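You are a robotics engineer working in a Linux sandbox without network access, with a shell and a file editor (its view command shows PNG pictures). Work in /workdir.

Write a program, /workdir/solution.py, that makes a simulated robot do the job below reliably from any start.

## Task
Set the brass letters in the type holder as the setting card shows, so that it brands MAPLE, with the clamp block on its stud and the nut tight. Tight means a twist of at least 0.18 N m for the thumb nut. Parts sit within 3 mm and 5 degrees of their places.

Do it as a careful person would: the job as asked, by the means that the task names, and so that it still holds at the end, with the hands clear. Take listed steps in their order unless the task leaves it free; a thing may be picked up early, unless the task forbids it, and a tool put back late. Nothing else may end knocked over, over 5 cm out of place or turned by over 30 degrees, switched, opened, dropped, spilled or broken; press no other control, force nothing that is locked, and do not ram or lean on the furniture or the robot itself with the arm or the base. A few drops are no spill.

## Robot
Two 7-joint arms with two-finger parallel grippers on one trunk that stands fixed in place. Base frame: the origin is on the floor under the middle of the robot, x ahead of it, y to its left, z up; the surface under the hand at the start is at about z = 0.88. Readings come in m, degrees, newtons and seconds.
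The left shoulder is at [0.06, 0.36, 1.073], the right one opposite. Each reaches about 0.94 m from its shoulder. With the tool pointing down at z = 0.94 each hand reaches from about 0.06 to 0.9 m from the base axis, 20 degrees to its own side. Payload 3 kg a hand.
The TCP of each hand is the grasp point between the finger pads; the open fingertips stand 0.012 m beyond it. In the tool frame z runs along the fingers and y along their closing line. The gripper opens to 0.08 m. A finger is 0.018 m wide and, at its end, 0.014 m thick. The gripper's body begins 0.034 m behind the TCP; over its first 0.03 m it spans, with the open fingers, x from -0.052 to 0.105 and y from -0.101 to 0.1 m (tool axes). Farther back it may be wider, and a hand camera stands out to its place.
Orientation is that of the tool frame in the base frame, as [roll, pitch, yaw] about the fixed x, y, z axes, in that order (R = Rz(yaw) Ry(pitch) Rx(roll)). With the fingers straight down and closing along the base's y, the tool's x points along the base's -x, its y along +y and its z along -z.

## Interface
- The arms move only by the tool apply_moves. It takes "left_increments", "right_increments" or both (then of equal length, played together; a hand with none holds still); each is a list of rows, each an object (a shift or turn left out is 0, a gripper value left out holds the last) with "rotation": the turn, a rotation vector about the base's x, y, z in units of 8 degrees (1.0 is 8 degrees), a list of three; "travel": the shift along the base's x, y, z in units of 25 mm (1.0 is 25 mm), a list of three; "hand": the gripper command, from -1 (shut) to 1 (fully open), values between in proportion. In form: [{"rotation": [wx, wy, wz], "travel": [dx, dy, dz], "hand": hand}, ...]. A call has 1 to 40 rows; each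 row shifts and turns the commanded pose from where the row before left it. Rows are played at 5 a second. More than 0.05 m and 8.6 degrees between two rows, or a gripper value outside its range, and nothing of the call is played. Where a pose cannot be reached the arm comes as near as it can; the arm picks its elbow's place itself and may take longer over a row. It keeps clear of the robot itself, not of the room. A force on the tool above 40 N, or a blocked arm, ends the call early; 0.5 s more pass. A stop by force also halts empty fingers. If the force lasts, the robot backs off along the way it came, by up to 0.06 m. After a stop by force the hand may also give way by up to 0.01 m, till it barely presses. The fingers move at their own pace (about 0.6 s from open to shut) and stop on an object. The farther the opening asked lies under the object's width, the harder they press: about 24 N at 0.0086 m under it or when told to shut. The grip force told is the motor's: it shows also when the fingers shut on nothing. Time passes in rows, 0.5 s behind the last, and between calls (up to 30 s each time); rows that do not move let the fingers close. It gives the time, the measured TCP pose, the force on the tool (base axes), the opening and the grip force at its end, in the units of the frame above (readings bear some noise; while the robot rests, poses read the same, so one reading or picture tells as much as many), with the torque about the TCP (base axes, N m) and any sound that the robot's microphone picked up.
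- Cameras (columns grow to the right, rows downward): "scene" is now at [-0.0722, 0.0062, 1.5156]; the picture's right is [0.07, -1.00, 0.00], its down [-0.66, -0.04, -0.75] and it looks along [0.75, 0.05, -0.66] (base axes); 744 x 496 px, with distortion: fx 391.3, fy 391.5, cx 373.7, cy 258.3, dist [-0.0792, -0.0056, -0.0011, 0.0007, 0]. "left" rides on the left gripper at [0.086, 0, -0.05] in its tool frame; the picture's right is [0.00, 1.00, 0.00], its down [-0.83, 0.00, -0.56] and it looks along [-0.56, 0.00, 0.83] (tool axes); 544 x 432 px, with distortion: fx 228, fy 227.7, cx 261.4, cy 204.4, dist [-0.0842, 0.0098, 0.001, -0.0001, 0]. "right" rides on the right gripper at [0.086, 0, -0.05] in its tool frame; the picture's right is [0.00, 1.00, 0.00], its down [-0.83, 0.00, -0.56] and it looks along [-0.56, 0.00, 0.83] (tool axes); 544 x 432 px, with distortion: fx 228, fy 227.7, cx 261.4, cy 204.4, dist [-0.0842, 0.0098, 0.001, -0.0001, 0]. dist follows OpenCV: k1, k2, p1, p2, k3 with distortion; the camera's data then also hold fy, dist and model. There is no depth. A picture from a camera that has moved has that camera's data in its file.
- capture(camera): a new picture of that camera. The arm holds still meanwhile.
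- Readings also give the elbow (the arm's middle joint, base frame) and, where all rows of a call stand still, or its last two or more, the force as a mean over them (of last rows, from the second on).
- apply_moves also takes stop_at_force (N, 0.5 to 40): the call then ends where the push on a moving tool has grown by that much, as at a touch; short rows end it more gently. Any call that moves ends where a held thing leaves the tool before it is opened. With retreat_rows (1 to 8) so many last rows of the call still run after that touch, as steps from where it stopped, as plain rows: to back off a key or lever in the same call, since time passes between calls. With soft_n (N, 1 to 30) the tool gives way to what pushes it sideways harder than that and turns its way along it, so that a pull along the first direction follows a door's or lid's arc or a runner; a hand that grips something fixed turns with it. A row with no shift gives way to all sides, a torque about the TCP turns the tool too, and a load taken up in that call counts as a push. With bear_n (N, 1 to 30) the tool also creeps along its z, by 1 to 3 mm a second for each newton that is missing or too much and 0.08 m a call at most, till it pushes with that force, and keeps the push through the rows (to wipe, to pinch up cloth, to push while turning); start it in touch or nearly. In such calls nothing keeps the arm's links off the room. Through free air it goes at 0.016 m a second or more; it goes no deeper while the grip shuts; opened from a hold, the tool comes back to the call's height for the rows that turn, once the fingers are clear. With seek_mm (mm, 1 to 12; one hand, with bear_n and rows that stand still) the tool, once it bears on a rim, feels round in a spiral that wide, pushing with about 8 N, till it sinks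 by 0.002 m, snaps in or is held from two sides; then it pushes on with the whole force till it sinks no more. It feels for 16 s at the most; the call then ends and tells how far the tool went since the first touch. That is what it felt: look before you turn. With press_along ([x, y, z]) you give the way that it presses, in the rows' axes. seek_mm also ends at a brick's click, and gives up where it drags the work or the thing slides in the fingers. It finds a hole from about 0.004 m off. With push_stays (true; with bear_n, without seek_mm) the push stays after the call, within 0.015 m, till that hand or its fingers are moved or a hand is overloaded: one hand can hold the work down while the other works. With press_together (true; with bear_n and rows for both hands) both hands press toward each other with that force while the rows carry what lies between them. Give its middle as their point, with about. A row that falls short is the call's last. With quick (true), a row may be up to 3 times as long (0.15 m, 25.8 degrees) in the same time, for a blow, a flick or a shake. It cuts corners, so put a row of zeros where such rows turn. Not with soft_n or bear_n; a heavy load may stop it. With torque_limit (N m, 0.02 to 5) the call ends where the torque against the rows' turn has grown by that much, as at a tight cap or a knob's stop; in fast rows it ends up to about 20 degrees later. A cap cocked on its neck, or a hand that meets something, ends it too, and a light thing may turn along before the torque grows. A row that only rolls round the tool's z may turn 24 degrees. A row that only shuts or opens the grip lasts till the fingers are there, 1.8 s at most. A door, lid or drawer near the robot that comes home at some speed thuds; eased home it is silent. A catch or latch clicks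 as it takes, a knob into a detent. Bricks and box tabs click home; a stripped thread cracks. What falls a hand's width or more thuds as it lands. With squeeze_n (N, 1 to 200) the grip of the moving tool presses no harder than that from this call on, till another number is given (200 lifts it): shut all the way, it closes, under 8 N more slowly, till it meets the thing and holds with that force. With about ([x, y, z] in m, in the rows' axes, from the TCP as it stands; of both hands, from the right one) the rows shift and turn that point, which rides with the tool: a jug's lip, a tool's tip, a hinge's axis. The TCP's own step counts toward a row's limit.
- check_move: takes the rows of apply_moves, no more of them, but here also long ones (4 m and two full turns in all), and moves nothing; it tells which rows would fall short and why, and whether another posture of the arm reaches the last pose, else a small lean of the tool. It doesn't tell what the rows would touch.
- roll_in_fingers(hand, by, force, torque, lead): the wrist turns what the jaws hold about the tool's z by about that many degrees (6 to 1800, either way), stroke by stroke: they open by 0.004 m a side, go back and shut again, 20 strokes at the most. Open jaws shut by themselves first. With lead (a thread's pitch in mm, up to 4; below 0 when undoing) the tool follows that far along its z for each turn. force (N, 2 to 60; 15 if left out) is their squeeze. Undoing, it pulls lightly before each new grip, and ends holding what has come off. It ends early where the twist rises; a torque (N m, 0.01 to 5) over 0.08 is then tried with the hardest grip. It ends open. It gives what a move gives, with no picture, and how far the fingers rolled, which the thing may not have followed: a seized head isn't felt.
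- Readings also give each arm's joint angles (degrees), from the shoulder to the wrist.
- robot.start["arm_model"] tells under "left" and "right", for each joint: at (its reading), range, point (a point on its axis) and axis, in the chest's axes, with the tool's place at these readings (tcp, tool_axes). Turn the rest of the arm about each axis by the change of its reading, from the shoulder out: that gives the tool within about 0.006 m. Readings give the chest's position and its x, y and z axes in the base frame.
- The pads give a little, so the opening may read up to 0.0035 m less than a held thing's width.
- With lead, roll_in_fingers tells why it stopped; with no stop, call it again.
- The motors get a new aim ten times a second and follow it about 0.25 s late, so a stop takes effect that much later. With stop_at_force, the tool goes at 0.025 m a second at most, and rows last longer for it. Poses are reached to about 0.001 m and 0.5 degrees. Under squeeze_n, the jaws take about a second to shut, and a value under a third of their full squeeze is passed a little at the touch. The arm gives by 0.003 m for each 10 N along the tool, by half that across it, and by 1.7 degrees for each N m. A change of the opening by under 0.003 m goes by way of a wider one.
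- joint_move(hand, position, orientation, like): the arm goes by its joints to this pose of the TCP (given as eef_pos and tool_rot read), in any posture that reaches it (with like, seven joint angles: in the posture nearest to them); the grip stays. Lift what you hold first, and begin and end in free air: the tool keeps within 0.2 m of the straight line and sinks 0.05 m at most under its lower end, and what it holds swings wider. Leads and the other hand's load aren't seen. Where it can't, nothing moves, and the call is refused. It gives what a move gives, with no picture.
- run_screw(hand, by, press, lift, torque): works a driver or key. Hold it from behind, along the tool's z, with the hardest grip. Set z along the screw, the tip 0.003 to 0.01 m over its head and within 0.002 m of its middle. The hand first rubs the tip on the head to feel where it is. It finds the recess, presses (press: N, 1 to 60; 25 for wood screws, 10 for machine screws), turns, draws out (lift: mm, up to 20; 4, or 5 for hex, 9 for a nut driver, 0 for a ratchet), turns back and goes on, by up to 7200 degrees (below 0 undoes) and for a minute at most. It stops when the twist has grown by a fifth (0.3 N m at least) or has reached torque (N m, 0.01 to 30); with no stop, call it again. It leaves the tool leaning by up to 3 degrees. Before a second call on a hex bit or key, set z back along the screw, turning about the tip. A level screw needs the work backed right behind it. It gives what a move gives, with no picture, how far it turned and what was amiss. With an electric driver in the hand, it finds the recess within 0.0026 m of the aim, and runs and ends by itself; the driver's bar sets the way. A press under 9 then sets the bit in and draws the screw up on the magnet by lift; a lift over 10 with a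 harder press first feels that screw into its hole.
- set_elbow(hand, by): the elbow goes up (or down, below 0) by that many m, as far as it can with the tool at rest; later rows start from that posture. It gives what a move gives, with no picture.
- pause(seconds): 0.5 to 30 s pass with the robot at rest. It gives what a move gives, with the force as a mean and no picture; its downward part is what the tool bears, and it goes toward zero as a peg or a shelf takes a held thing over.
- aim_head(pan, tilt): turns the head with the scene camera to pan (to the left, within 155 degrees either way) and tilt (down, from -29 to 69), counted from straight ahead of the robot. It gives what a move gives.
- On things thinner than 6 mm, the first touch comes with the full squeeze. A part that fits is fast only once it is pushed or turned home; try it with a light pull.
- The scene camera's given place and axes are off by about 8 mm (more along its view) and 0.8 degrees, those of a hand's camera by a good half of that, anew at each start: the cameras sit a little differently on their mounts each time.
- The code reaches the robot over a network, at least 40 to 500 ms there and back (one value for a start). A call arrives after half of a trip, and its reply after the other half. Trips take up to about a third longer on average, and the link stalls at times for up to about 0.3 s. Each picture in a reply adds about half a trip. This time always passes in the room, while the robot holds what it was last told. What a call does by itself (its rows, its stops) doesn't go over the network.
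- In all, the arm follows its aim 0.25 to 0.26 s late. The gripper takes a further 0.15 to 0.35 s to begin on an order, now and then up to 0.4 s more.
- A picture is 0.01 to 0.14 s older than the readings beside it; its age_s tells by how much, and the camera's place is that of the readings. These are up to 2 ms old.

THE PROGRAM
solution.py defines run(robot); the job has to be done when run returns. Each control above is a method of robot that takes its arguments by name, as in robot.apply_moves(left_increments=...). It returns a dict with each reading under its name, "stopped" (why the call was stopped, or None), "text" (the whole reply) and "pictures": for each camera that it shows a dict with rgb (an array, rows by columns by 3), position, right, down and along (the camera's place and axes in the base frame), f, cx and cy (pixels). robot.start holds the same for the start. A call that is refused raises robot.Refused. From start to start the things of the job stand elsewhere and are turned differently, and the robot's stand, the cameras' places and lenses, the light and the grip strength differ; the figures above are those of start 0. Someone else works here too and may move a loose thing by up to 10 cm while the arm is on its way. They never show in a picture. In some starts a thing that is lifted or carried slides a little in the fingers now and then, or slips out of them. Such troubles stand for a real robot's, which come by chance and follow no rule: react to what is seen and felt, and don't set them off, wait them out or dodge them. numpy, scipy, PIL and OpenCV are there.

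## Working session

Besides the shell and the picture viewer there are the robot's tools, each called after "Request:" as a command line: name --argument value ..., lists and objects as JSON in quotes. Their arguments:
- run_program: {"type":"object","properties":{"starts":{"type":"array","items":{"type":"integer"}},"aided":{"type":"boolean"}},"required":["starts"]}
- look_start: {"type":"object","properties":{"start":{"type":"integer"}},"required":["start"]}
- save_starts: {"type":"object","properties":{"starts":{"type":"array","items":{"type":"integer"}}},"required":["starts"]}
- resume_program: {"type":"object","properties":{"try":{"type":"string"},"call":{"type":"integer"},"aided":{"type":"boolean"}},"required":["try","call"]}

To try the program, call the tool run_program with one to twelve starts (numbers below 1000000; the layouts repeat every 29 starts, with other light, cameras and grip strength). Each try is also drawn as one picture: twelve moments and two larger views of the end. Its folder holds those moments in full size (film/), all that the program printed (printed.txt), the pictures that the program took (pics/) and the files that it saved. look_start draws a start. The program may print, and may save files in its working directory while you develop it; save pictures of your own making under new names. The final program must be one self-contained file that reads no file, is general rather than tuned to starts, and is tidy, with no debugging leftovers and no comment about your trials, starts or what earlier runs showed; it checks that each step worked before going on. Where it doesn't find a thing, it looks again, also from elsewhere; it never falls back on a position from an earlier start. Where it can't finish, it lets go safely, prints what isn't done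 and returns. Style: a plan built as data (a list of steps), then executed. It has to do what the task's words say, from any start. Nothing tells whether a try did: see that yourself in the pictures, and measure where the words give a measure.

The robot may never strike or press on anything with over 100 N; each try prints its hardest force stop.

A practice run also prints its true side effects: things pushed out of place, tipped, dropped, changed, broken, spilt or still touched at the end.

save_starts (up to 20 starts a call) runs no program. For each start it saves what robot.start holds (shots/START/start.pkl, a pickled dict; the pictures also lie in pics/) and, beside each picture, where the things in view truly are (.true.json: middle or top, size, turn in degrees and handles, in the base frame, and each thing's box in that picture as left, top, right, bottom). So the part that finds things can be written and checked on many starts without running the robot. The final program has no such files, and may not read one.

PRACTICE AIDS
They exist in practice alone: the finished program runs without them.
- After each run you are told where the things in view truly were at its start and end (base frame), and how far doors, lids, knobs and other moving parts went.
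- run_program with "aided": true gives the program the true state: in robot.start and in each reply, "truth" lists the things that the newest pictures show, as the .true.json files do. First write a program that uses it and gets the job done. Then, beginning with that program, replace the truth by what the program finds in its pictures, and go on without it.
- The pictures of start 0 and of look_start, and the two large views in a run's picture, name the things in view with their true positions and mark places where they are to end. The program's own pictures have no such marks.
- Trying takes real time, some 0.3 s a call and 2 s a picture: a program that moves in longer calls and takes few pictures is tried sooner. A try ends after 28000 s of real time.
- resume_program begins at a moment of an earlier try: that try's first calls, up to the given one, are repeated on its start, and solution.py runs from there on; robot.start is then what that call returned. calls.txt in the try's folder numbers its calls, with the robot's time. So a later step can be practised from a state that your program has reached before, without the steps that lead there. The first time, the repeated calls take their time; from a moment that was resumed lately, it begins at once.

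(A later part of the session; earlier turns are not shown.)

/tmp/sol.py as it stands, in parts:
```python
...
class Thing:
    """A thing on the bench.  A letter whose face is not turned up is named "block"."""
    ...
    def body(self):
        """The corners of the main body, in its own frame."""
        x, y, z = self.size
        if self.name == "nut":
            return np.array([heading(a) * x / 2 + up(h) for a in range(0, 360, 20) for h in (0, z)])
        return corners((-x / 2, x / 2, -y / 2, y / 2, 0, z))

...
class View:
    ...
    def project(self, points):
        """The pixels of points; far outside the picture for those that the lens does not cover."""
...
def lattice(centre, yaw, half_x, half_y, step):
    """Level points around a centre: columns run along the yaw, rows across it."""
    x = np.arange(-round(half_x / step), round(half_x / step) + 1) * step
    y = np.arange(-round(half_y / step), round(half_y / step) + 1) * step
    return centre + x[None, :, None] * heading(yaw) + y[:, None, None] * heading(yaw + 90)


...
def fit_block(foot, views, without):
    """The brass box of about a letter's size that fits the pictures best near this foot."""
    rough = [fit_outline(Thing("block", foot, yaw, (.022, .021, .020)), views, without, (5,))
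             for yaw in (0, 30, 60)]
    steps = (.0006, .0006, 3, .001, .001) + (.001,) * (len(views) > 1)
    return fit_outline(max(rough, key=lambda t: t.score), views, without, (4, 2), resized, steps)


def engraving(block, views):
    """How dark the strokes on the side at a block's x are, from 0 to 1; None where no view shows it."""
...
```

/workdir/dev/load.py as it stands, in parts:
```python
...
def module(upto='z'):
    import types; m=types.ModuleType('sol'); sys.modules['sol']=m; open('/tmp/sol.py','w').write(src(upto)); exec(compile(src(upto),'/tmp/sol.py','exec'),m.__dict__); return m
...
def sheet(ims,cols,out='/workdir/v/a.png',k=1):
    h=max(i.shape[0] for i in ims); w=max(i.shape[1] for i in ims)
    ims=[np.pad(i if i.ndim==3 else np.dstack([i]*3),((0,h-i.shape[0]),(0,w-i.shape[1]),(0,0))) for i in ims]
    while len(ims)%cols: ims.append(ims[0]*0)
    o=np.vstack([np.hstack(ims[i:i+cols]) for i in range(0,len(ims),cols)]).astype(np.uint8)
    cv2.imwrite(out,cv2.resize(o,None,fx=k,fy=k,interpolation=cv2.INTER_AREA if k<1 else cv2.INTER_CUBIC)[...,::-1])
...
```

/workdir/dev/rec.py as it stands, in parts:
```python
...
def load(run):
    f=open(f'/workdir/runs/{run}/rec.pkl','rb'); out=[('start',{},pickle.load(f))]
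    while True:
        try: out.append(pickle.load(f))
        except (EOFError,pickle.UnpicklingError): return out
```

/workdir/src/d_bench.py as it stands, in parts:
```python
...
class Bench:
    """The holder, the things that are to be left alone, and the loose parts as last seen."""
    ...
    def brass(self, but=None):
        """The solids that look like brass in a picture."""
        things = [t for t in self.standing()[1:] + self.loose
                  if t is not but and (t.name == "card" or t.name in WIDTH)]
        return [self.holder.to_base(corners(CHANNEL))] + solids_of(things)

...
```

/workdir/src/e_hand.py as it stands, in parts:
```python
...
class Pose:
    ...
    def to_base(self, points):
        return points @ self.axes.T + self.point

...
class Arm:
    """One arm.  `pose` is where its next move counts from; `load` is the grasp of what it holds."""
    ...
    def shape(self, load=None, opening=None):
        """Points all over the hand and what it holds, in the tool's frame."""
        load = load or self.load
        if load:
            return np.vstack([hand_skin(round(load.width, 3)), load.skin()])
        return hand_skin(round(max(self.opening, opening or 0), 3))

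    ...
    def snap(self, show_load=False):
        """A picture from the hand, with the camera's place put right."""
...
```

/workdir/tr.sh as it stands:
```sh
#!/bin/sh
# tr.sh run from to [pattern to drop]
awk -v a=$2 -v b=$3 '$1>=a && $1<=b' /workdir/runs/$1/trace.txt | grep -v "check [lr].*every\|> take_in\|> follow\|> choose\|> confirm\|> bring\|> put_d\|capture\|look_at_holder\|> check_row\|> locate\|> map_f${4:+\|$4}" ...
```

```bash
cd /workdir && cat src/f_grasp.py dev/wrap.py dev/rec.py dev/load.py
```

```text
# ---------------------------------------------------------------- choosing grasps and places

HOVER = .045                        # over a grasp, from where the camera sees the part
RUN_IN = .007                       # a letter is let into the channel so far short of its place
FLIPS = {2: ((-25, 55), (-15, 57)), 0: ((50, -28), (45, -27))}   # tilts to take and to set down a block


@dataclass(eq=False)
class Grasp:
    thing: Thing
    pose: Pose
    width: float
    opening: float
    cost: float = 0.

    def skin(self):
        """Points all over the part, in the tool's frame."""
        x, y, z = self.thing.size
        return self.pose.to_own(self.thing.to_base(skin((-x / 2, x / 2, -y / 2, y / 2, 0, z), .006)))

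    def fits(self, width):
        return abs(width - self.width) < (.007 if self.thing.name == "block" else .003)

    def centred(self, point):
        """The grasp as it is with the tool at that point: the fingers draw the part to their middle."""
        pose = replace(self.pose, point=point)
        closing = pose.axes[:, 1]
        thing = replace(self.thing, foot=self.thing.foot + closing * ((point - self.pose.point) @ closing))
        return replace(self, pose=pose, thing=thing)

    def room(self, relief):
        """The clearance of the open hand on its way down, and of the fingers as they shut."""
        return float(min(relief.clearance(self.pose.to_base(hand_skin(round(opening, 3))))
                         for opening in (self.opening, self.width + .003)))


@dataclass
class Move:
    """An arm, its grasp of a part, and the tool's pose where the part is put."""
    arm: Arm
    grasp: Grasp
    place: Pose
    cost: float
    result: Thing = None            # the part as it then lies on the bench; None if it goes in the holder


def grasp_of(thing, turn, tilt=0., shift=0., spare=.012, higher=0.):
    """The grasp at a turn from the part's yaw, shifted along the part's x (its y if turned across)."""
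    across = turn % 180 == 90 and thing.name != "nut"
    tips = higher + dict(clamp=.006, nut=.003).get(thing.name, max(.003, thing.size[2] - .011))
    if thing.name == "block":
        tips = higher + max(.003, thing.size[2] - .015)
    pose = Pose(thing.to_base([0, shift, 0] if across else [shift, 0, 0]), thing.yaw + turn, tilt)
    pose = pose.moved(-PAD * pose.axes[:, 2] * [1, 1, 0])
    pose = pose.moved(up(tips + .012 * heading(tilt)[0] + .009 * abs(heading(tilt)[1])))
    width = thing.size[0 if across else 1]
    return Grasp(thing, pose, width, width + spare, 150 * higher + abs(tilt) / 40 + (spare < .01) * .6)


def seating_grasps(thing):
    """The grasps from which a part can go straight into the holder."""
    if thing.name == "nut":
        ways = product(range(0, 360, 30), [0])
    elif thing.name == "clamp":
        ways = product((0, 180), (.002, .007, -.004))
    else:
        clear = max(0., .010 - thing.size[0] / 2)       # of the letter before it in the row
        ways = product((0, 180), (clear, clear + .003))
    return [replace(grasp, cost=grasp.cost + 50 * abs(shift)) for turn, shift in ways for spare in (.012, .006)
            for grasp in [grasp_of(thing, turn, 0, shift, spare)]]


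def shifting_grasps(thing):
    """The grasps from which a part can be put elsewhere as it is."""
    turns = range(0, 360, 30 if thing.name == "nut" else 90)
    return [replace(grasp, cost=grasp.cost + 100 * abs(shift))
            for turn, tilt, shift, spare, higher in
            product(turns, (0, -15, 15, 28), (0, -.005, .005), (.012, .006), (0, .0035))
            if thing.name != "nut" or not shift
            for grasp in [grasp_of(thing, turn, tilt, shift, spare, higher * (thing.name != "clamp"))]]


def flipping_grasps(block):
    """The grasps of a block near its face, each with the tilt at which it is then set down on end."""
    return [(replace(grasp, cost=grasp.cost + (80 - abs(end - start)) / 6 + higher * 100), end)
            for quarter, tilts in FLIPS.items() for start, end in tilts
            for spare, higher in product((.012, .006), (0, .002))
            for grasp in [grasp_of(block, 90 * quarter, start, block.size[0] / 2 - .0065, spare, higher)]]


def wrist_clear(arm, pose, relief):
    ring = [heading(angle) * radius - up(depth)
            for angle in range(0, 360, 30) for radius, depth in ((.03, .07), (.07, .04))]
    return relief.rise(arm.wrist(pose) + np.array(ring), .008) < 0


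def seating_strain(arm, pose, relief):
    """The arm's strain at a pose over the holder; more than 1 where the hand's body has no room there."""
    return arm.strain(pose) if relief.clearance(pose.to_base(hand_skin(0, False))) >= .003 else 1.5


class Planner:
    """Chooses among the ways to move a part: the clearest and easiest one that an arm reaches."""

    def __init__(self, bench, arms):
        self.bench, self.arms = bench, arms
        self.failed = []            # grasps that were stopped by something unseen

    def takes(self, grasps, relief):
        """Each arm with each of the grasps that is clear and within its reach, the best first."""
        options = []
        for grasp in grasps:
            room = grasp.room(relief)
            tried = sum(span(grasp.pose.point, old.point) < .008 and abs(wrap(grasp.pose.yaw - old.yaw, 180)) < 20
                        for old in self.failed)
            for arm in self.arms if room else ():
                pose = arm.wound(grasp.pose)
                strain = arm.strain(pose)
                if strain < 1 and wrist_clear(arm, pose, relief):
                    cost = grasp.cost + .3 * MARGINS.index(room) ** 2 + 2 * strain ** 2 + 8 * tried + arm.parked
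                    options.append((arm, replace(grasp, pose=pose, cost=cost), grasp))
        return sorted(options, key=lambda option: option[1].cost)

    def first_reached(self, moves):
        for move in sorted(moves, key=lambda m: m.cost)[:12]:
            pick, place = move.grasp.pose, move.place
            if move.arm.reaches([pick.moved(up(.08)), pick, pick.moved(up(.06)), place.moved(up(.06)), place]):
                return move
        return None

    def seating(self, thing, target, relief):
        """The best move of a part straight to its target in the holder, or None."""
        moves = []
        for arm, grasp, _ in self.takes(seating_grasps(thing), relief):
            for turn in range(0, 360, 45) if thing.name == "nut" else [0]:
                place = arm.wound(grasp.pose.carried(thing, target.shifted(0, 0, turn)))
                if seating_strain(arm, place, relief) < 1:
                    swing = abs(place.yaw - grasp.pose.yaw) / 300
                    moves.append(Move(arm, grasp, place, grasp.cost + 2 * arm.strain(place) ** 2 + swing))
        return self.first_reached(moves)

    def setting_down(self, arm, grasp, tilt, relief):
        """The best moves that put a grasped part on a free spot, from where it can be taken well."""
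        spots = self.bench.free_spots(relief)
        if not spots:
            return []
        points, rooms = (np.array(column) for column in zip(*spots))
        thing, flipped = grasp.thing, abs(tilt - grasp.pose.tilt) > 45
        body = Pose(np.zeros(3), 0, tilt).to_base(grasp.skin())
        tool = Pose(-np.r_[body.mean(0)[:2], body[:, 2].min()], 0, tilt)
        result = Thing(thing.name, np.zeros(3), thing.yaw - grasp.pose.yaw, thing.size, face=thing.face)
        if flipped:
            result = Thing("block", np.zeros(3), 0, (thing.size[2], thing.size[1], BODY + RELIEF))
            thens = [[grasp_of(result, turn), grasp_of(result, turn + 90)] for turn in (0, 180)]
        elif thing.name == "block":
            thens = [[g] for g, _ in flipping_grasps(result)[::4]]
        else:
            thens = [[grasp_of(result, turn)] for turn in (0, 180)]

        def clear(pose, opening, yaw):
            cloud = Thing(thing.name, np.zeros(3), yaw, thing.size).to_base(pose.to_base(hand_skin(round(opening, 3))))
            return relief.rise(points[:, None] + cloud[cloud[:, 2] < .13], .005) < -.0012

        def onward(other, grasp, frame):
            """The strain of taking the part up from there with that grasp, and of seating it."""
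            pose = Pose(frame.to_base(grasp.pose.point), frame.yaw + grasp.pose.yaw, grasp.pose.tilt)
            return max(other.strain(pose), at_holder[other, grasp]) + .3 * (other is not arm)

        at_holder = {(other, then[0]): 0 if result.name == "block" else seating_strain(
            other, then[0].pose.carried(result, self.bench.place(thing.name, HOME[thing.name])), relief)
            for other in self.arms for then in thens}
        moves = []
        for yaw in range(0, 360, 20):
            usable = clear(tool, grasp.opening, yaw)
            if not usable.any():
                continue
            ready = [np.all([clear(g.pose, g.opening, yaw) for g in then], 0) for then in thens]
            for index in np.flatnonzero(usable):
                frame = replace(result, foot=points[index], yaw=yaw)
                place = arm.wound(Pose(frame.to_base(tool.point), yaw, tilt))
                if arm.strain(place) >= 1:
                    continue
                after = min([onward(other, then[0], frame)
                             for then, free in zip(thens, ready) if free[index] for other in self.arms] + [1.5])
                needed = np.hypot(*result.size[:2]) / 2 + .02
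                cost = (grasp.cost + 2 * arm.strain(place) ** 2 + 3 * after ** 2 + 200 * max(0., needed - rooms[index])
                        + 3 * span(frame.foot, thing.foot) + abs(place.yaw - grasp.pose.yaw) / 300)
                if rooms[index] > needed - .015:
                    moves.append(Move(arm, grasp, place, cost, replace(frame, yaw=wrap(yaw + result.yaw))))
        moves = (move for move in sorted(moves, key=lambda m: m.cost) if wrist_clear(arm, move.place, relief))
        return list(islice(moves, 4))

    def best_setting_down(self, tilts, relief):
        """The best move from grasps, each given with the tilt at which it is set down; or None."""
        moves, kinds = [], set()
        for arm, grasp, given in self.takes(tilts, relief):
            kind = arm.side, round(grasp.pose.yaw), grasp.pose.tilt
            if kind not in kinds and len(kinds) < 6 and not any(m.cost < grasp.cost + .5 for m in moves):
                kinds.add(kind)
                moves += self.setting_down(arm, grasp, tilts[given], relief)
        return self.first_reached(moves)

    def shifting(self, thing, relief):
        return self.best_setting_down({grasp: grasp.pose.tilt for grasp in shifting_grasps(thing)}, relief)

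    def flipping(self, block, relief):
        return self.best_setting_down(dict(flipping_grasps(block)), relief)



# ================= practice wrapper (not part of the final program)
import pickle as _pk, time as _tm, traceback as _tb
_run = run
class _Rec:
    def __init__(s, r):
        s.r = r; s.Refused = r.Refused; s.start = {k: v for k, v in r.start.items() if k != 'truth'}
        s.f = open('rec.pkl', 'wb'); _pk.dump(r.start, s.f); s.t = open('trace.txt', 'w'); s.clock = 0; s.n = 0; s.truth = {}; s.see(r.start)
        s.first = dict(s.truth)
    def see(s, reply):
        for t in reply.get('truth') or []: s.truth[t['name']] = t
    def log(s, *a): print(f'{s.n:3d} {s.clock:4.0f}', *a, file=s.t, flush=True)
    def __getattr__(s, name):
        def call(**kw):
            s.n += 1
            try: reply = getattr(s.r, name)(**kw)
            except s.Refused as e:
                _pk.dump((name, kw, str(e)), s.f); s.log(name, 'REFUSED', e); raise
            _pk.dump((name, kw, reply), s.f); s.f.flush(); s.clock = reply.get('clock', s.clock); s.see(reply)
            h = kw.get('hand') or kw.get('camera') or ('left' if 'left_increments' in kw else 'right')
            o = {k: v for k, v in kw.items() if 'increments' not in k and k not in ('hand', 'camera')}
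            if name == 'check_move': s.log('   check', h, reply['text'][:150].replace('\n', ' '))
            elif name == 'capture': s.log('   capture', h)
            else:
                extra = [l for l in reply['text'].split('\n') if l.startswith(('fingers rolled', 'the ' + h, 'sound', 'heard'))]
                s.log('   ', name[:5], h[0], len(kw.get(h + '_increments', [])), o or '', reply[h + '_eef_pos'], reply[h + '_tool_rot'], 'F', reply[h + '_contact_force'], 'M', reply[h + '_moment'][2],
                      'w', reply[h + '_gripper_width'], reply[h + '_grasp_force'], (reply['stopped'] or '')[:90], reply.get('sound') or '', *extra)
            return {k: v for k, v in reply.items() if k != 'truth'}
        return call
def _short(a):
    if isinstance(a, Thing): return f'{a.name}{np.round(a.foot, 4).tolist()} {a.yaw:.1f} s{a.score:.2f}/{a.sight:.2f}' + (f' {np.round(np.array(a.size)*1000,1)} face={a.face}' if a.name == 'block' else '')
    if isinstance(a, Pose): return f'P{np.round(a.point, 4).tolist()} {a.yaw:.0f} {a.tilt:.0f}'
    if isinstance(a, Move): return f'<{a.arm.side} {_short(a.grasp.thing)} {_short(a.grasp.pose)} o{a.grasp.opening:.3f} -> {_short(a.place)} c{a.cost:.1f} {"shift" if a.result else "seat"}>'
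    if isinstance(a, np.ndarray): return str(np.round(a, 4).tolist())
    if isinstance(a, (list, tuple)): return '[' + ', '.join(map(_short, a)) + ']'
    if isinstance(a, (Arm, View)): return getattr(a, 'side', 'view')
    if isinstance(a, float): return f'{a:.4f}'
    return str(a)[:60]
def _trace(rec, cls, names):
    for name in names.split():
        if hasattr(cls, name):
            def f(self, *a, _g=getattr(cls, name), _n=name, **k):
                rec.log('>', _n, *map(_short, a)); rec.owner = self if cls is Job else getattr(rec, 'owner', None)
                try: r = _g(self, *a, **k)
                except Mishap as e: rec.log('!', _n, e); raise
                if _n == 'take_in': r2 = self.bench.loose
                elif _n == 'follow_holder': r2 = self.holder
                elif _n == 'check_row': r2 = [f'{n}{(x-HOME[n])*1000:.1f}' for n, x in self.bench.seated.items()]
                elif _n == 'map_fixtures': r2 = [self.holder] + self.fixtures
                elif _n == 'calibrate': r2 = a[0].camera_error
                else: r2 = r
                if r2 is not None: rec.log('<', _n, _short(r2))
                return r
            setattr(cls, name, f)
def run(robot):
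    rec = _Rec(robot); t0 = _tm.process_time()
    _trace(rec, Job, 'calibrate take_in examine locate choose confirm put_down bring_over in_hand check_row recover look_at_holder')
    _trace(rec, Bench, 'follow_holder map_fixtures')
    _snap = Arm.snap
    def snap(arm, *a, **k):
        v = _snap(arm, *a, **k)
        if arm.load and rec.truth:
            pose, _ = arm.measured(); pose.yaw = arm.measured()[0].yaw; t = arm.load.thing
            exp = pose.to_base(arm.load.pose.to_own(t.to_base(up(t.size[2] / 2 + .001 * (t.name in WIDTH)))))
            tt = min(rec.truth.values(), key=lambda q: np.linalg.norm(np.array(q['centre']) - exp))
            d = pose.to_own(np.array(tt['centre'])) - pose.to_own(exp)
            rec.log('HELD', t.name, np.round(d * 1000, 1), 'tilt', tt.get('tilt'))
            if np.linalg.norm(d) > .002 or tt.get('tilt', 0) > 3: print('held', rec.n, t.name, np.round(d * 1000, 1), 'tilt', tt.get('tilt'))
        return v
    Arm.snap = snap
    try: _run(rec)
    except Exception: print(_tb.format_exc()[-900:])
    if rec.truth:
        h = rec.truth['type holder']; H = Thing('holder', np.array([*h['centre'][:2], TABLE]), h['yaw']); out = []
        for n in HOME:
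            t = rec.truth.get({'clamp': 'clamp block', 'nut': 'thumb nut'}.get(n, f'letter {n.lower()} type'))
            if t: out.append(f"{n}{np.round((H.to_own([*t['centre'][:2], t['foot_top_z'][0]]) - [HOME[n], 0, RAIL if n == 'nut' else FLOOR]) * 1000).astype(int).tolist()}".replace(' ', ''))
        print('last seen', *out)
    print(f'calls {rec.n} clock {rec.clock:.0f} cpu {_tm.process_time()-t0:.0f}')
import pickle
def load(run):
    f=open(f'/workdir/runs/{run}/rec.pkl','rb'); out=[('start',{},pickle.load(f))]
    while True:
        try: out.append(pickle.load(f))
        except (EOFError,pickle.UnpicklingError): return out
import sys,pickle,numpy as np,cv2,glob,time
sys.path.insert(0,'/workdir/dev')
import data
def src(upto='z'):
    return ''.join(open(f).read() for f in sorted(glob.glob('/workdir/src/*.py')) if f.split('/')[-1][0]<=upto)
def module(upto='z'):
    import types; m=types.ModuleType('sol'); sys.modules['sol']=m; open('/tmp/sol.py','w').write(src(upto)); exec(compile(src(upto),'/tmp/sol.py','exec'),m.__dict__); return m
def view(S,l):
    hid=[]
    if l['cam']!='scene' and hasattr(S,'finger_solids'):
        p,R=data.tool(l); hid=[s@R.T+p for s in S.finger_solids(l['read'][l['cam']+'_gripper_width'])]
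    v=S.View(l['pic'],hid)
    if 'c' in l: v.origin=l['c'].p; v.axes=l['c'].R
    return v
def sheet(ims,cols,out='/workdir/v/a.png',k=1):
    h=max(i.shape[0] for i in ims); w=max(i.shape[1] for i in ims)
    ims=[np.pad(i if i.ndim==3 else np.dstack([i]*3),((0,h-i.shape[0]),(0,w-i.shape[1]),(0,0))) for i in ims]
    while len(ims)%cols: ims.append(ims[0]*0)
    o=np.vstack([np.hstack(ims[i:i+cols]) for i in range(0,len(ims),cols)]).astype(np.uint8)
    cv2.imwrite(out,cv2.resize(o,None,fx=k,fy=k,interpolation=cv2.INTER_AREA if k<1 else cv2.INTER_CUBIC)[...,::-1])
def cueim(v):
    c=v.cues; o=np.zeros(v.rgb.shape,np.float32)
    for k,col in dict(brass=(255,220,0),dark=(0,160,0),wood=(200,0,0),blue=(0,0,255),steel=(0,255,255),bare=(90,90,90)).items(): o+=c[k][...,None]*col
    return o.clip(0,255)*(0.4+0.6*v.open[...,None])
```

```bash
cd /workdir && cat src/g_job.py
```

```text
# ---------------------------------------------------------------- the job

HEAD_AIMS = ((0, 45), (30, 45), (-30, 45), (0, 60), (60, 45), (-60, 45))
SEARCH = [(x, y) for y in (.05, .15, -.03) for x in (0, .17, -.17)] + [(.3, .08), (-.3, .08), (.1, .25), (-.1, .25)]
TIGHT, TWIST = .18, .27             # N m: what the nut needs, and what it is given


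class Job:
    """The steps of the work, and what they have found and done so far."""

    def __init__(self, robot):
        self.robot = robot
        self.arms = left, right = [Arm(robot, "left"), Arm(robot, "right")]
        left.other, right.other = right, left
        self.bench = self.planner = None
        self.last_seen = {}
        self.tight = False

    # Looking.

    def look(self, point, yaws=None, ahead=.035, height=.15, arms=None):
        """A picture of a point from the handiest of these yaws; None where no arm gets there."""
        relief, options = self.bench.relief(), []
        for arm, tilt in product(arms or self.planner.arms, (0, -15)):
            outward = bearing(point - arm.shoulder)
            for rank, yaw in enumerate(yaws or (outward, outward - arm.sign * 60)):
                pose = arm.wound(viewpoint(point, yaw, ahead, height, tilt))
                pose = pose.at_least(pose.point[2] + relief.rise(pose.to_base(arm.shape()), .008) + .012)
                if arm.strain(pose) < 1:
                    options.append((2 * arm.strain(pose) ** 2 + .3 * rank + arm.parked - tilt / 50, arm, pose))
        for _, arm, pose in sorted(options, key=lambda option: option[0])[:4]:
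            if arm.reaches([pose]):
                arm.travel(pose, relief)
                return arm.snap()
        return None

    def take_in(self, view):
        if view:
            self.bench.update(view)
            self.last_seen.update({thing.name: thing.foot for thing in self.bench.loose})

    def holder_from_head(self):
        for pan, tilt in HEAD_AIMS:
            view = View(self.robot.capture(camera="scene")["pictures"]["scene"])
            holder = find_holder([view], np.array([.55, 0, 0]), .75)
            if holder:
                return holder
            self.robot.aim_head(pan=pan, tilt=tilt)
        raise Mishap("the type holder is not to be seen")

    def calibrate(self, arm):
        """Views round the holder, from which the arm's camera is put right; none if it is out of reach."""
        holder, views = self.bench.holder, []
        near, side = (holder.to_base([-arm.sign * x, y, 0]) for x, y in ((.04, 0), (.1, .04)))
        outward = bearing(near - arm.shoulder)
        arm.camera_error = np.zeros(6)
        for point, yaws, ahead, height in ((side, [holder.yaw + 90, outward], .07, .27),
                                           (near, [outward + arm.sign * 70], .035, .17),
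                                           (near, [holder.yaw + 90, outward], .1, .2),
                                           (near, [outward - arm.sign * 80], .035, .17)):
            views.append(self.look(point, yaws, ahead, height, [arm]))
            if not views[-1]:
                return []
        arm.camera_error = camera_error(views)
        for view in views:
            view.correct(arm.camera_error)
        return views

    def survey(self):
        """Find the holder, what stands round it, and the loose parts."""
        for arm in self.arms:
            arm.park()
        self.bench = Bench(self.holder_from_head())
        views = {arm: self.calibrate(arm) for arm in self.arms}
        arms, views = [arm for arm in views if views[arm]], sum(views.values(), [])
        holder = arms and find_holder(views, self.bench.holder.foot, .15)
        if not holder:
            raise Mishap("the hands' cameras do not find the type holder")
        self.bench = Bench(stud_ahead(holder, views))
        self.bench.map_fixtures(views)
        for view in views:
            self.take_in(view)
        self.planner = Planner(self.bench, arms)

    def look_at_holder(self, x):
        """Look across the channel at that x, and bring the holder's pose up to date."""
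        for height in (.16, .24):
            holder = self.bench.holder
            view = self.look(holder.to_base([x, 0, 0]), [holder.yaw + 90, holder.yaw - 90], .03, height)
            if view and self.bench.follow_holder(view, ends=True):
                return view
        for y in (0, .08):
            view = self.look(holder.to_base([0, y, 0]), None, .07, .27)
            found = view and find_holder([view], holder.foot, .15)
            if found:
                self.bench.holder = found.shifted(0, 0, 180 * (abs(wrap(found.yaw - holder.yaw)) > 90))
                break
        raise Mishap("the type holder is not where it was")

    def examine(self, block):
        """Look at a block from above and from all round, to learn where its face is."""
        def there():
            return next((t for t in self.bench.loose if span(t.foot, block.foot) < .014 and t.name == "block"), None)

        self.take_in(self.look(block.foot))
        block = there()
        if block:
            views = [self.look(block.foot, [block.yaw + turn + aside for aside in (0, 25, -25)], .075, .125)
                     for turn in (0, 90, 180, 270)]
            views = [view for view in views if view]
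            letter = max((t for view in views for t in read_faces(view, block.foot, .009)),
                         key=lambda t: t.score, default=None)
            self.bench.forget(block)
            if letter and letter.score > .85:
                self.bench.loose.append(letter)
            elif views:
                block = turned_to_face(fit_block(block.foot, views, self.bench.brass()), views)
                self.bench.loose.append(block)
                return block if block.face else None
        return None

    def locate(self, name):
        """The loose part of that name or, for a letter, a lying block that may be it."""
        bench, examined = self.bench, []
        places = [self.last_seen[name]] * (name in self.last_seen)
        places += [bench.holder.to_base([x, y, 0]) for x, y in SEARCH]
        while not bench.named(name):
            blocks = [t for t in bench.loose if t.name == "block" and name in WIDTH
                      and (t.face or all(span(t.foot, foot) > .014 for foot in examined))]
            if blocks:
                block = min(blocks, key=lambda t: (not t.face, t.foot[2] > TABLE + .001, t.sight))
                examined.append(block.foot)
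                block = block if block.face else self.examine(block)
                if block:
                    return block
            elif places:
                self.take_in(self.look(places.pop(0), height=.19))
            else:
                raise Mishap(f"the {name} is not to be found")
        return bench.named(name)

    # Handling.

    def choose(self, thing, target, detour):
        """The move that seats a part or stands it up or, where that is awkward, brings it to a better spot."""
        bench, planner = self.bench, self.planner
        for wary in (True, False):
            relief = bench.relief(thing, wary)
            move = planner.flipping(thing, relief) if thing.face else planner.seating(thing, target, relief)
            if not move or move.grasp.cost > detour + 1:
                shift = planner.shifting(thing, relief)
                if shift and (not move or shift.grasp.cost + detour < move.grasp.cost):
                    move = shift
            if move:
                return move
        for other in sorted(bench.loose, key=lambda t: span(t.foot, thing.foot))[1:]:
            if span(other.foot, thing.foot) < .07 and (other.name in HOME or other.face):
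                move = planner.shifting(other, bench.relief(other))
                if move:
                    return move
        raise Mishap(f"no hand can get at the {thing.name}")

    def confirm(self, thing, view):
        """A part as it is seen from just over it."""
        bench = self.bench
        if thing.name == "block":
            fit = fit_outline(thing, [view], bench.brass(), (4, 2))
            if fit.score > .4 and span(fit.foot, thing.foot) < .004:
                return thing
            bench.forget(thing)
            self.take_in(view)
        else:
            self.take_in(view)
            seen = bench.named(thing.name)
            if not seen or seen is thing:
                rival = any(span(t.foot, thing.foot) < .008 and t.name not in (thing.name, "block") for t in bench.loose)
                seen = not rival and refit(thing, view, bench.grey() * (thing.name not in WIDTH))
                bench.forget(thing)
                bench.loose += [seen] * bool(seen)
            if seen and thing.name == "nut":
                seen.yaw = thing.yaw
            if seen and span(seen.foot, thing.foot) < .008 and abs(wrap(seen.yaw - thing.yaw)) < 12:
                return seen
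        raise Mishap(f"the {thing.name} is not where it was")

    def pick(self, move):
        bench, arm, grasp = self.bench, move.arm, move.grasp
        arm.travel(grasp.pose.moved(up(HOVER)), bench.relief(), grasp.opening)
        thing = self.confirm(grasp.thing, arm.snap())
        grasp = replace(grasp, thing=thing, pose=grasp.pose.carried(grasp.thing, thing))
        if not grasp.room(bench.relief(thing, wary=False)):
            raise Mishap(f"there is no room for the fingers at the {thing.name}")
        clear = bench.relief(wary=False).rise(grasp.pose.to_base(hand_skin(0)), .003)
        arm.go(grasp.pose.moved(up(min(HOVER, clear + .004))))
        arm.centre(grasp.pose.point)
        if arm.feel(replace(arm.pose, point=np.r_[arm.pose.point[:2], grasp.pose.point[2]]), 4, .003) > .003:
            self.planner.failed.append(grasp.pose)
            bench.forget(thing)
            raise Mishap(f"the fingers met something on their way down to the {thing.name}")
        arm.set_fingers(0)
        bench.forget(thing)
        if not grasp.fits(arm.width):
            raise Mishap(f"the fingers did not get hold of the {thing.name}")
        arm.load = grasp.centred(arm.reading("eef_pos"))
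        arm.lift(.02)

    def release(self, arm):
        opening, arm.load = arm.load.opening, None
        arm.set_fingers(opening)
        arm.lift(.03)

    def put_down(self, move):
        arm = move.arm
        arm.travel(move.place.moved(up(.012)), self.bench.relief())
        arm.feel(move.place.moved(up(-.003)), 3, .0015)
        self.release(arm)
        self.bench.loose.append(replace(move.result, face=False))
        self.take_in(self.look(move.result.foot))

    def fetch(self, name):
        """Get a part into a hand so that it can be seated, standing it up or moving it first if need be."""
        for moves in range(8):
            move = self.choose(self.locate(name), self.bench.place(name, HOME[name]), 2.5 + 2 * moves)
            self.pick(move)
            if not move.result:
                return move
            self.put_down(move)
        raise Mishap(f"the {name} does not get ready to be set")

    def bring_over(self, move, x, height):
        """Carry the held part to a height over its place at that x; gives the tool's pose with it seated."""
        bench, arm, thing = self.bench, move.arm, move.arm.load.thing
        arm.travel(move.place.moved(up(height + .025)), bench.relief())
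        if not bench.follow_holder(arm.snap(), ends=False):
            raise Mishap("the type holder is not where it was")
        target = bench.place(thing.name, x)
        if thing.name == "nut":
            target.yaw = thing.yaw + move.place.yaw - arm.load.pose.yaw
        place = arm.wound(arm.load.pose.carried(thing, target))
        arm.go(place.moved(up(height)), step=.01)
        arm.centre(place.point)
        return place

    def lower(self, arm, z, slack, force, radius):
        """Let the held part down to the tool's level z, feeling round where it bears on a rim."""
        for seek in (False, True, True):
            if seek:
                arm.seek(force, radius)
            arm.feel(arm.pose.moved(up(z - arm.pose.point[2])), 4)
            if arm.reading("eef_pos")[2] < z + slack:
                return
        raise Mishap(f"the {arm.load.thing.name} does not go in")

    def check_row(self):
        """Read the letters in the holder; those from the first one out of place on count as loose again."""
        bench = self.bench
        view = self.look_at_holder(np.mean(list(bench.seated.values())))
        seen = {name: refit(bench.place(name, x), view) for name, x in bench.seated.items()}
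        bench.seated = {}
        for name, letter in seen.items():
            x, y, _ = bench.holder.to_own(letter.foot) if letter else (1, 1, 1)
            if (abs(x - HOME[name]) < .002 and abs(y) < .002 and abs(wrap(letter.yaw - bench.holder.yaw)) < 5
                    and ROW.index(name) == len(bench.seated)):
                bench.seated[name] = x
            elif letter:
                bench.loose.append(letter)
        if len(bench.seated) < len(seen):
            raise Mishap(f"the {ROW[len(bench.seated)]} does not sit right")

    def set_letter(self, name):
        move = self.fetch(name)
        arm = move.arm
        place = self.bring_over(move, HOME[name] + RUN_IN, RAIL - FLOOR + .004)
        self.lower(arm, place.point[2] - .001, .006, 8, 4)
        arm.lift(.0005)
        along = self.bench.holder.axes[:, 0]
        for force in (2.5, 5):
            to_go = (arm.pose.point - place.point) @ along + RUN_IN + .0015
            if arm.feel(arm.pose.moved(-to_go * along), force, .0006) < .003:
                break
        self.release(arm)
        self.bench.seated[name] = HOME[name]
        self.check_row()

    def set_clamp(self):
        move = self.fetch("clamp")
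        place = self.bring_over(move, HOME["clamp"], BODY + RELIEF + .003)
        self.lower(move.arm, place.point[2] + .007, .003, 6, 4)
        self.release(move.arm)
        self.bench.seated["clamp"] = HOME["clamp"]
        self.look_at_holder(.02)

    def set_nut(self):
        move = self.fetch("nut")
        arm = move.arm
        place = self.bring_over(move, STUD, STUD_TOP - RAIL + .005)
        self.lower(arm, place.point[2] + .004, .005, 5, 3)
        arm.roll(360, TWIST)
        self.bench.seated["nut"] = STUD
        arm.lift(.03)

    def tighten(self):
        bench = self.bench
        nut = bench.place("nut", STUD)
        arm = min(self.planner.arms, key=lambda a: a.parked)
        pose = arm.wound(grasp_of(nut, 0, higher=.002).pose)
        pose.yaw = bearing(pose.point - arm.shoulder)
        arm.travel(pose.moved(up(.006)), bench.relief(), .038)
        for _ in range(8):
            arm.centre(nut.foot)
            if arm.roll(720, TWIST):
                self.tight = True
                break
            arm.go(replace(pose, point=np.r_[nut.foot[:2], arm.pose.point[2]]))
        arm.lift(.04)

    def recover(self):
        """Put down what a hand still holds, open the fingers and rise."""
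        for arm in self.arms:
            load = arm.load
            if load and load.fits(arm.width):
                arm.lift(.03)
                self.put_down(Move(arm, load, load.pose, 0, load.thing))
            elif not arm.parked:
                if load:
                    self.last_seen[load.thing.name] = arm.pose.point
                arm.load = None
                arm.set_fingers(max(arm.width + .008, .03))
                arm.lift(.03)

    def withdraw(self):
        for arm in self.arms:
            arm.park()


# ---------------------------------------------------------------- the plan

@dataclass(frozen=True)
class Step:
    aim: str
    do: callable
    done: callable
    tries: int = 8


def seated(name):
    return lambda job: name in job.bench.seated


PLAN = [Step("find the holder and the parts", Job.survey, lambda job: job.planner, 3),
        *(Step(f"set the letter {letter}", partial(Job.set_letter, name=letter), seated(letter)) for letter in ROW),
        Step("put the clamp block on its stud", Job.set_clamp, seated("clamp")),
        Step("start the nut on the stud", Job.set_nut, seated("nut")),
        Step("tighten the nut", Job.tighten, lambda job: job.tight, 4)]


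def attempt(robot, action, *arguments):
    """Whether an action went through; says what stood in its way if not."""
    try:
        action(*arguments)
    except (Mishap, robot.Refused) as trouble:
        print(f"Hitch: {trouble}.")
        return False
    return True


def run(robot):
    job, tries = Job(robot), Counter()
    while steps := list(dropwhile(lambda step: step.done(job), PLAN)):
        tries[steps[0]] += 1
        if tries[steps[0]] > steps[0].tries:
            break
        if not attempt(robot, steps[0].do, job):
            any(attempt(robot, job.recover) for _ in range(3))
    attempt(robot, job.withdraw)
    print("Not done: " + "; ".join(step.aim for step in steps) + "." if steps else "Done.")
```

```bash
cd /workdir && ls runs/ && ls runs/012_start10 && cat runs/012_start10/printed.txt | head -40 && ./tr.sh 012_start10 115 175 take_in
```

```text
002_start1
003_start0
004_start0
005_start15
005_start18
005_start2
005_start4
005_start7
005_start9
006_start10
007_start7
008_start7
009_start11
010_start14
011_start0
011_start6
012_start10
012_start11
012_start18
012_start2
012_start4
012_start9
calls.txt
film
film.png
pics
printed.txt
rec.pkl
solution.py
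trace.txt
Hitch: the E has left the fingers.
Hitch: the P has left the fingers.
Hitch: the P is not to be found.
Hitch: the P is not to be found.
Hitch: the P is not to be found.
Hitch: the P is not to be found.
Hitch: the P is not to be found.
Hitch: the P is not to be found.
Hitch: the P is not to be found.
Hitch: 1.1549999999999998 is not a number from -1 to 1.
Hitch: 1.1549999999999998 is not a number from -1 to 1.
Hitch: 1.1549999999999998 is not a number from -1 to 1.
Not done: set the letter P; set the letter A; set the letter M; put the clamp block on its stud; start the nut on the stud; tighten the nut.
last seen E[1,0,0] L[1,0,0] P[-146,-28,-22] A[212,52,-22] M[137,43,-22] clamp[132,-15,-22] nut[64,-39,-34]
calls 569 clock 1366 cpu 2174
115 249 apply l 17 {'f': 2.5} [.5051,.1656,.9292] [179.9,-.2,89.9] F [-.3,.2,-.9] M -.01 w .021 43.0 STOP14 force
116 250 apply l 3 {'squeeze_n': 40} [.5051,.1656,.9292] [179.9,-.2,89.9] F [-.3,1.0,.7] M .01 w .0339 .1 
117 252 apply l 6 [.5048,.166,.9582] [179.9,-.2,89.9] F [-.4,-.3,.5] M .02 w .0339 .1 
119 256 apply l 16 [.5615,.1757,.9893] [-179.8,-.2,180.0] F [-.2,.5,.0] M -.01 w .0339 .0 
120 256 < follow_holder holder[.5054,.1197,.88] -89.9 s0.71/.19
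120 256 < check_row [E0.4,L0.4]
120 256 < locate P[.5021,.3039,.88] -78.8 s0.94/.29
121 256 < choose <left P[.5021,.3039,.88] -78.8 s0.94/.29 P[.5024,.3024,.906] -79 0 o0.034 -> P[.5053,.1512,.928] -90 0 c0.4 seat>
122 260 apply l 14 [.5027,.3033,.9521] [-179.9,.0,101.3] F [-.5,-.2,-.1] M -.01 w .0339 .2 
123 260 < confirm P[.5023,.304,.88] -79.5 s0.92/.18
124 264 apply l 3 [.5025,.3027,.9242] [-179.9,.0,100.8] F [.0,.0,.2] M .03 w .0339 .1 
125 266 apply l 8 {'f': 4} [.5025,.3028,.906] [-179.9,.0,100.8] F [.2,-.3,.0] M .0 w .0339 .0 
126 268 apply l 3 {'squeeze_n': 40} [.5024,.3028,.906] [-179.9,.0,100.8] F [.0,-.2,-.5] M .01 w .0213 43.2 
127 269 apply l 5 [.5031,.3022,.9254] [-179.9,.0,100.8] F [-.6,-.2,-.5] M .01 w .0213 43.0 
128 271 apply l 5 [.5032,.3025,.9644] [-179.9,.0,100.9] F [.2,.3,-.2] M -.03 w .0001 30.7 STOP5 the held thing left the tool; the commanded pose is now the 
128 271 ! bring_over the P has left the fingers
128 271 > recover
129 273 apply l 3 {'squeeze_n': 40} [.5031,.3025,.9644] [-179.9,.0,100.9] F [-.4,-.2,.0] M .0 w .03 .0 
130 275 apply l 6 [.5028,.3028,.9948] [-179.9,.0,100.9] F [-.4,.2,-.3] M -.01 w .03 .1 
132 278 apply l 13 [.5535,.2958,1.0202] [-179.9,-.1,172.6] F [-.8,-.7,.0] M .01 w .03 .0 
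133 278 > examine block[.4774,.2995,.88] 10.4 s0.82/.19 [25.6 17. 20. ] face=False
135 282 apply l 5 [.5274,.2914,.9792] [-179.9,-.1,171.6] F [.0,-.3,1.1] M .01 w .03 .1 
138 286 apply l 6 [.4903,.3021,.9548] [-179.8,.0,-169.4] F [.9,.3,-.1] M .01 w .03 .0 
141 289 apply l 12 [.4823,.3098,.9547] [-179.9,.1,-104.3] F [.3,.2,-.3] M -.03 w .03 .0 
144 298 apply l 36 [.4697,.2972,.9549] [180.0,-.1,10.8] F [-.3,-1.0,-.6] M .0 w .03 .1 
147 302 apply l 15 [.4818,.2884,.9552] [-179.8,.0,100.9] F [.4,.6,-.2] M -.01 w .03 .1 
150 306 apply l 11 [.6021,.0961,1.0198] [-180.0,.2,154.1] F [-.4,-.4,.3] M -.01 w .03 .1 
153 310 apply l 9 [.5947,-.0813,1.0199] [-179.8,.1,140.8] F [.0,.1,-.3] M -.02 w .03 .1 
156 316 apply l 16 [.6051,.2826,1.0195] [-179.8,-.2,171.7] F [.6,-.2,.2] M .02 w .03 .1 
159 320 apply l 10 [.7031,.101,1.0193] [-179.9,-.1,158.5] F [.1,.6,-.5] M .01 w .03 .1 
162 327 apply l 10 [.7059,-.0832,1.0437] [180.0,15.2,145.7] F [-.5,1.0,.0] M -.02 w .03 .0 
165 333 apply l 16 [.7057,.2845,1.0214] [179.9,.0,173.3] F [-.2,1.0,.3] M -.02 w .03 .2 
168 339 apply l 12 [.5201,.095,1.0201] [179.9,.1,150.4] F [-.2,-.2,.5] M .0 w .03 .0 
171 344 apply l 10 [.5112,-.0856,1.0203] [-180.0,.0,135.6] F [.4,.1,.5] M .04 w .03 .0 
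174 350 apply l 16 [.5253,.2812,1.0204] [180.0,.1,170.5] F [-.2,.3,-.2] M .0 w .03 .1 
```

```bash
cd /workdir && cat > /tmp/t9.py <<'E'
import sys; sys.path.insert(0,'dev')
import rec, load, numpy as np
R=rec.load('012_start10')
ims=[]
for i in range(128,152):
    n,k,r=R[i]
    if n=='capture':
        ims.append(r['pictures'][k['camera']]['rgb']); print(i,[ (t['name'],t['centre'],t.get('yaw'),t.get('tilt')) for t in r['truth'] if ' p ' in t['name']])
load.sheet(ims,3)
E
python /tmp/t9.py; grep -n "take_in" runs/012_start10/trace.txt | awk '$2>=130 && $2<=160' | cut -c1-500 | head -20
```

```text
133 [('letter p type', [0.477, 0.299, 0.891], -80.0, 90)]
136 [('letter p type', [0.477, 0.299, 0.891], -80.0, 90)]
139 [('letter p type', [0.477, 0.299, 0.891], -80.0, 90)]
142 [('letter p type', [0.477, 0.299, 0.891], -80.0, 90)]
145 [('letter p type', [0.477, 0.299, 0.891], -80.0, 90)]
148 [('letter p type', [0.477, 0.299, 0.891], -80.0, 90)]
151 [('letter p type', [0.477, 0.299, 0.891], -80.0, 90)]
```

View /workdir/v/a.png

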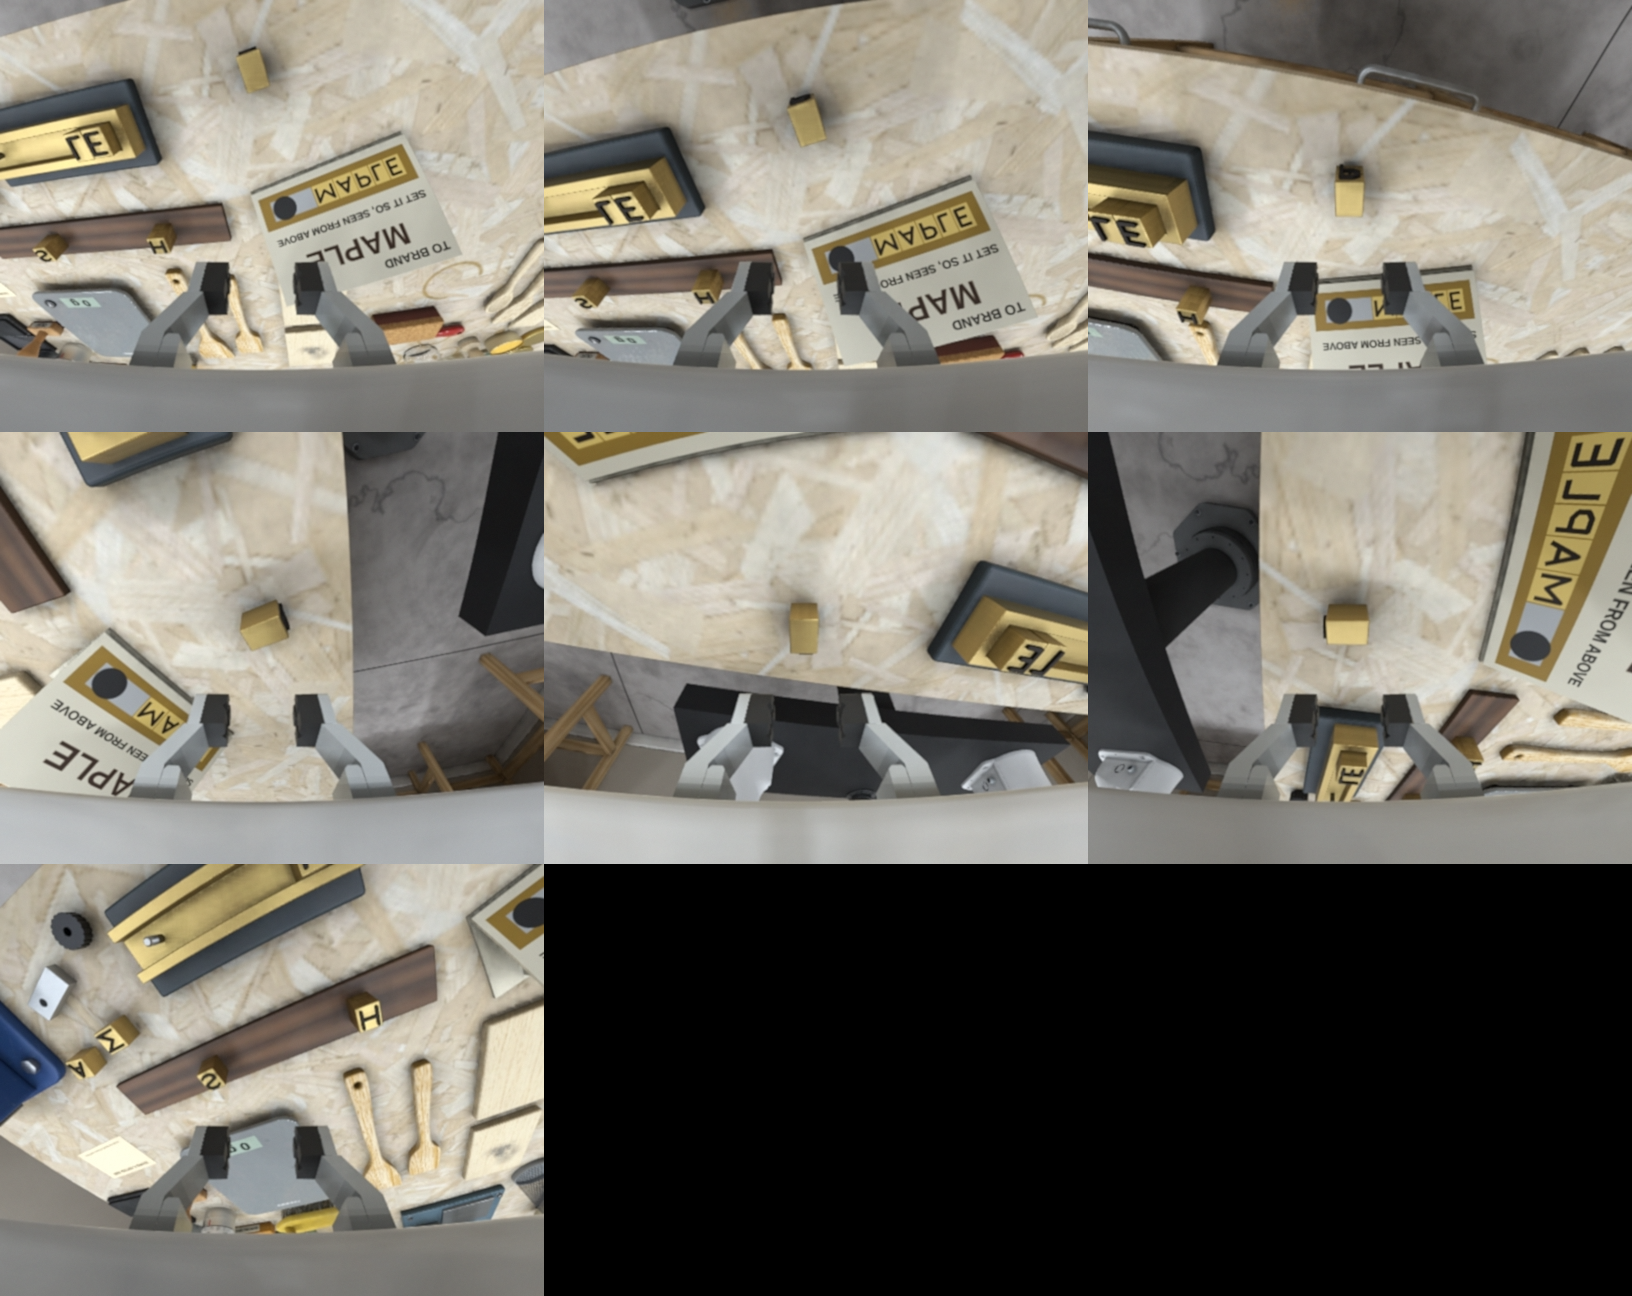

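```bash
cd /workdir && cat > dev/views.py <<'E'
import re, numpy as np, rec
class Run:
    def __init__(s,S,run):
        s.S=S; s.R=rec.load(run); s.name=run
        s.err={}; side=None
        for l in open(f'/workdir/runs/{run}/trace.txt'):
            if '> calibrate' in l: side=l.split()[-1]
            if '< calibrate' in l: s.err[side]=np.array(eval(l[l.index('['):]))
            if '< map_fixtures' in l:
                s.fix=[S.Thing(n,np.array(eval(p)),float(y)) for n,p,y in re.findall(r'(\w+)(\[[-\d., ]+\]) (-?[\d.]+)',l)]
        class Rb: start=s.R[0][2]
        s.robot=Rb()
    def captures(s,a=0,b=9999):
        return [i for i,(n,k,r) in enumerate(s.R) if n=='capture' and a<=i<=b and k['camera']!='scene']
    def view(s,i):
        n,k,r=s.R[i]; side=k['camera']; arm=s.S.Arm(s.robot,side); arm.camera_error=s.err.get(side,np.zeros(6))
        arm.reply=next(q for m,kk,q in s.R[i::-1] if isinstance(q,dict) and side+'_eef_pos' in q)
        s.robot.capture=lambda camera: r
        return arm.snap()
    def truth(s,i): return {t['name']:t for t in s.R[i][2].get('truth',[])}
    def bench(s):
        b=s.S.Bench(s.fix[0]); b.fixtures=s.fix[1:]; b.ground=s.S.lattice(b.holder.foot,b.holder.yaw,.4,.3,.002); b.bare=np.zeros(b.ground.shape[:2],np.float32); return b
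E
cat > /tmp/t9.py <<'E'
import sys; sys.path.insert(0,'dev')
import views, load, numpy as np, cv2
from dataclasses import replace
S=load.module(); r=views.Run(S,'012_start10'); b=r.bench()
vs=[r.view(i) for i in (139,142,145,148)]
blk=S.fit_block(np.array([.4774,.2995,.88]),vs,b.brass()); print(blk)
x,y,z=blk.size
for k in range(4):
    way=replace(blk,yaw=blk.yaw+90*k,size=(y,x,z) if k%2 else (x,y,z)); print(k,S.engraving(way,vs))
ims=[]
for v in vs:
    c=v.project(blk.middle).astype(int); im=cv2.resize(v.rgb[c[1]-45:c[1]+45,c[0]-45:c[0]+45],None,fx=5,fy=5,interpolation=cv2.INTER_CUBIC)
    for p in v.project(blk.to_base(blk.body())): cv2.circle(im,tuple(((p-c+45.5)*5).astype(int)),3,(255,0,0),-1)
    ims.append(im); print(v.origin)
load.sheet(ims,4)
E
python /tmp/t9.py
```

```text
Thing(name='block', foot=array([0.47824763, 0.29973045, 0.88      ]), yaw=np.float64(10.56938236219121), size=(np.float64(0.023966713959428988), np.float64(0.016249581713187713), np.float64(0.021671795474579134)), pitch=0.0, score=0.7870121002197266, sight=0.16680026462510356, face=False)
0 0.20975273847579956
1 0.22139471769332886
2 0.43163883686065674
3 0.19031190872192383
[0.40612175 0.28521683 1.01351446]
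[0.46221447 0.22631995 1.01340315]
[0.55362596 0.31451686 1.01384885]
[0.46446779 0.37248912 1.01391134]
```

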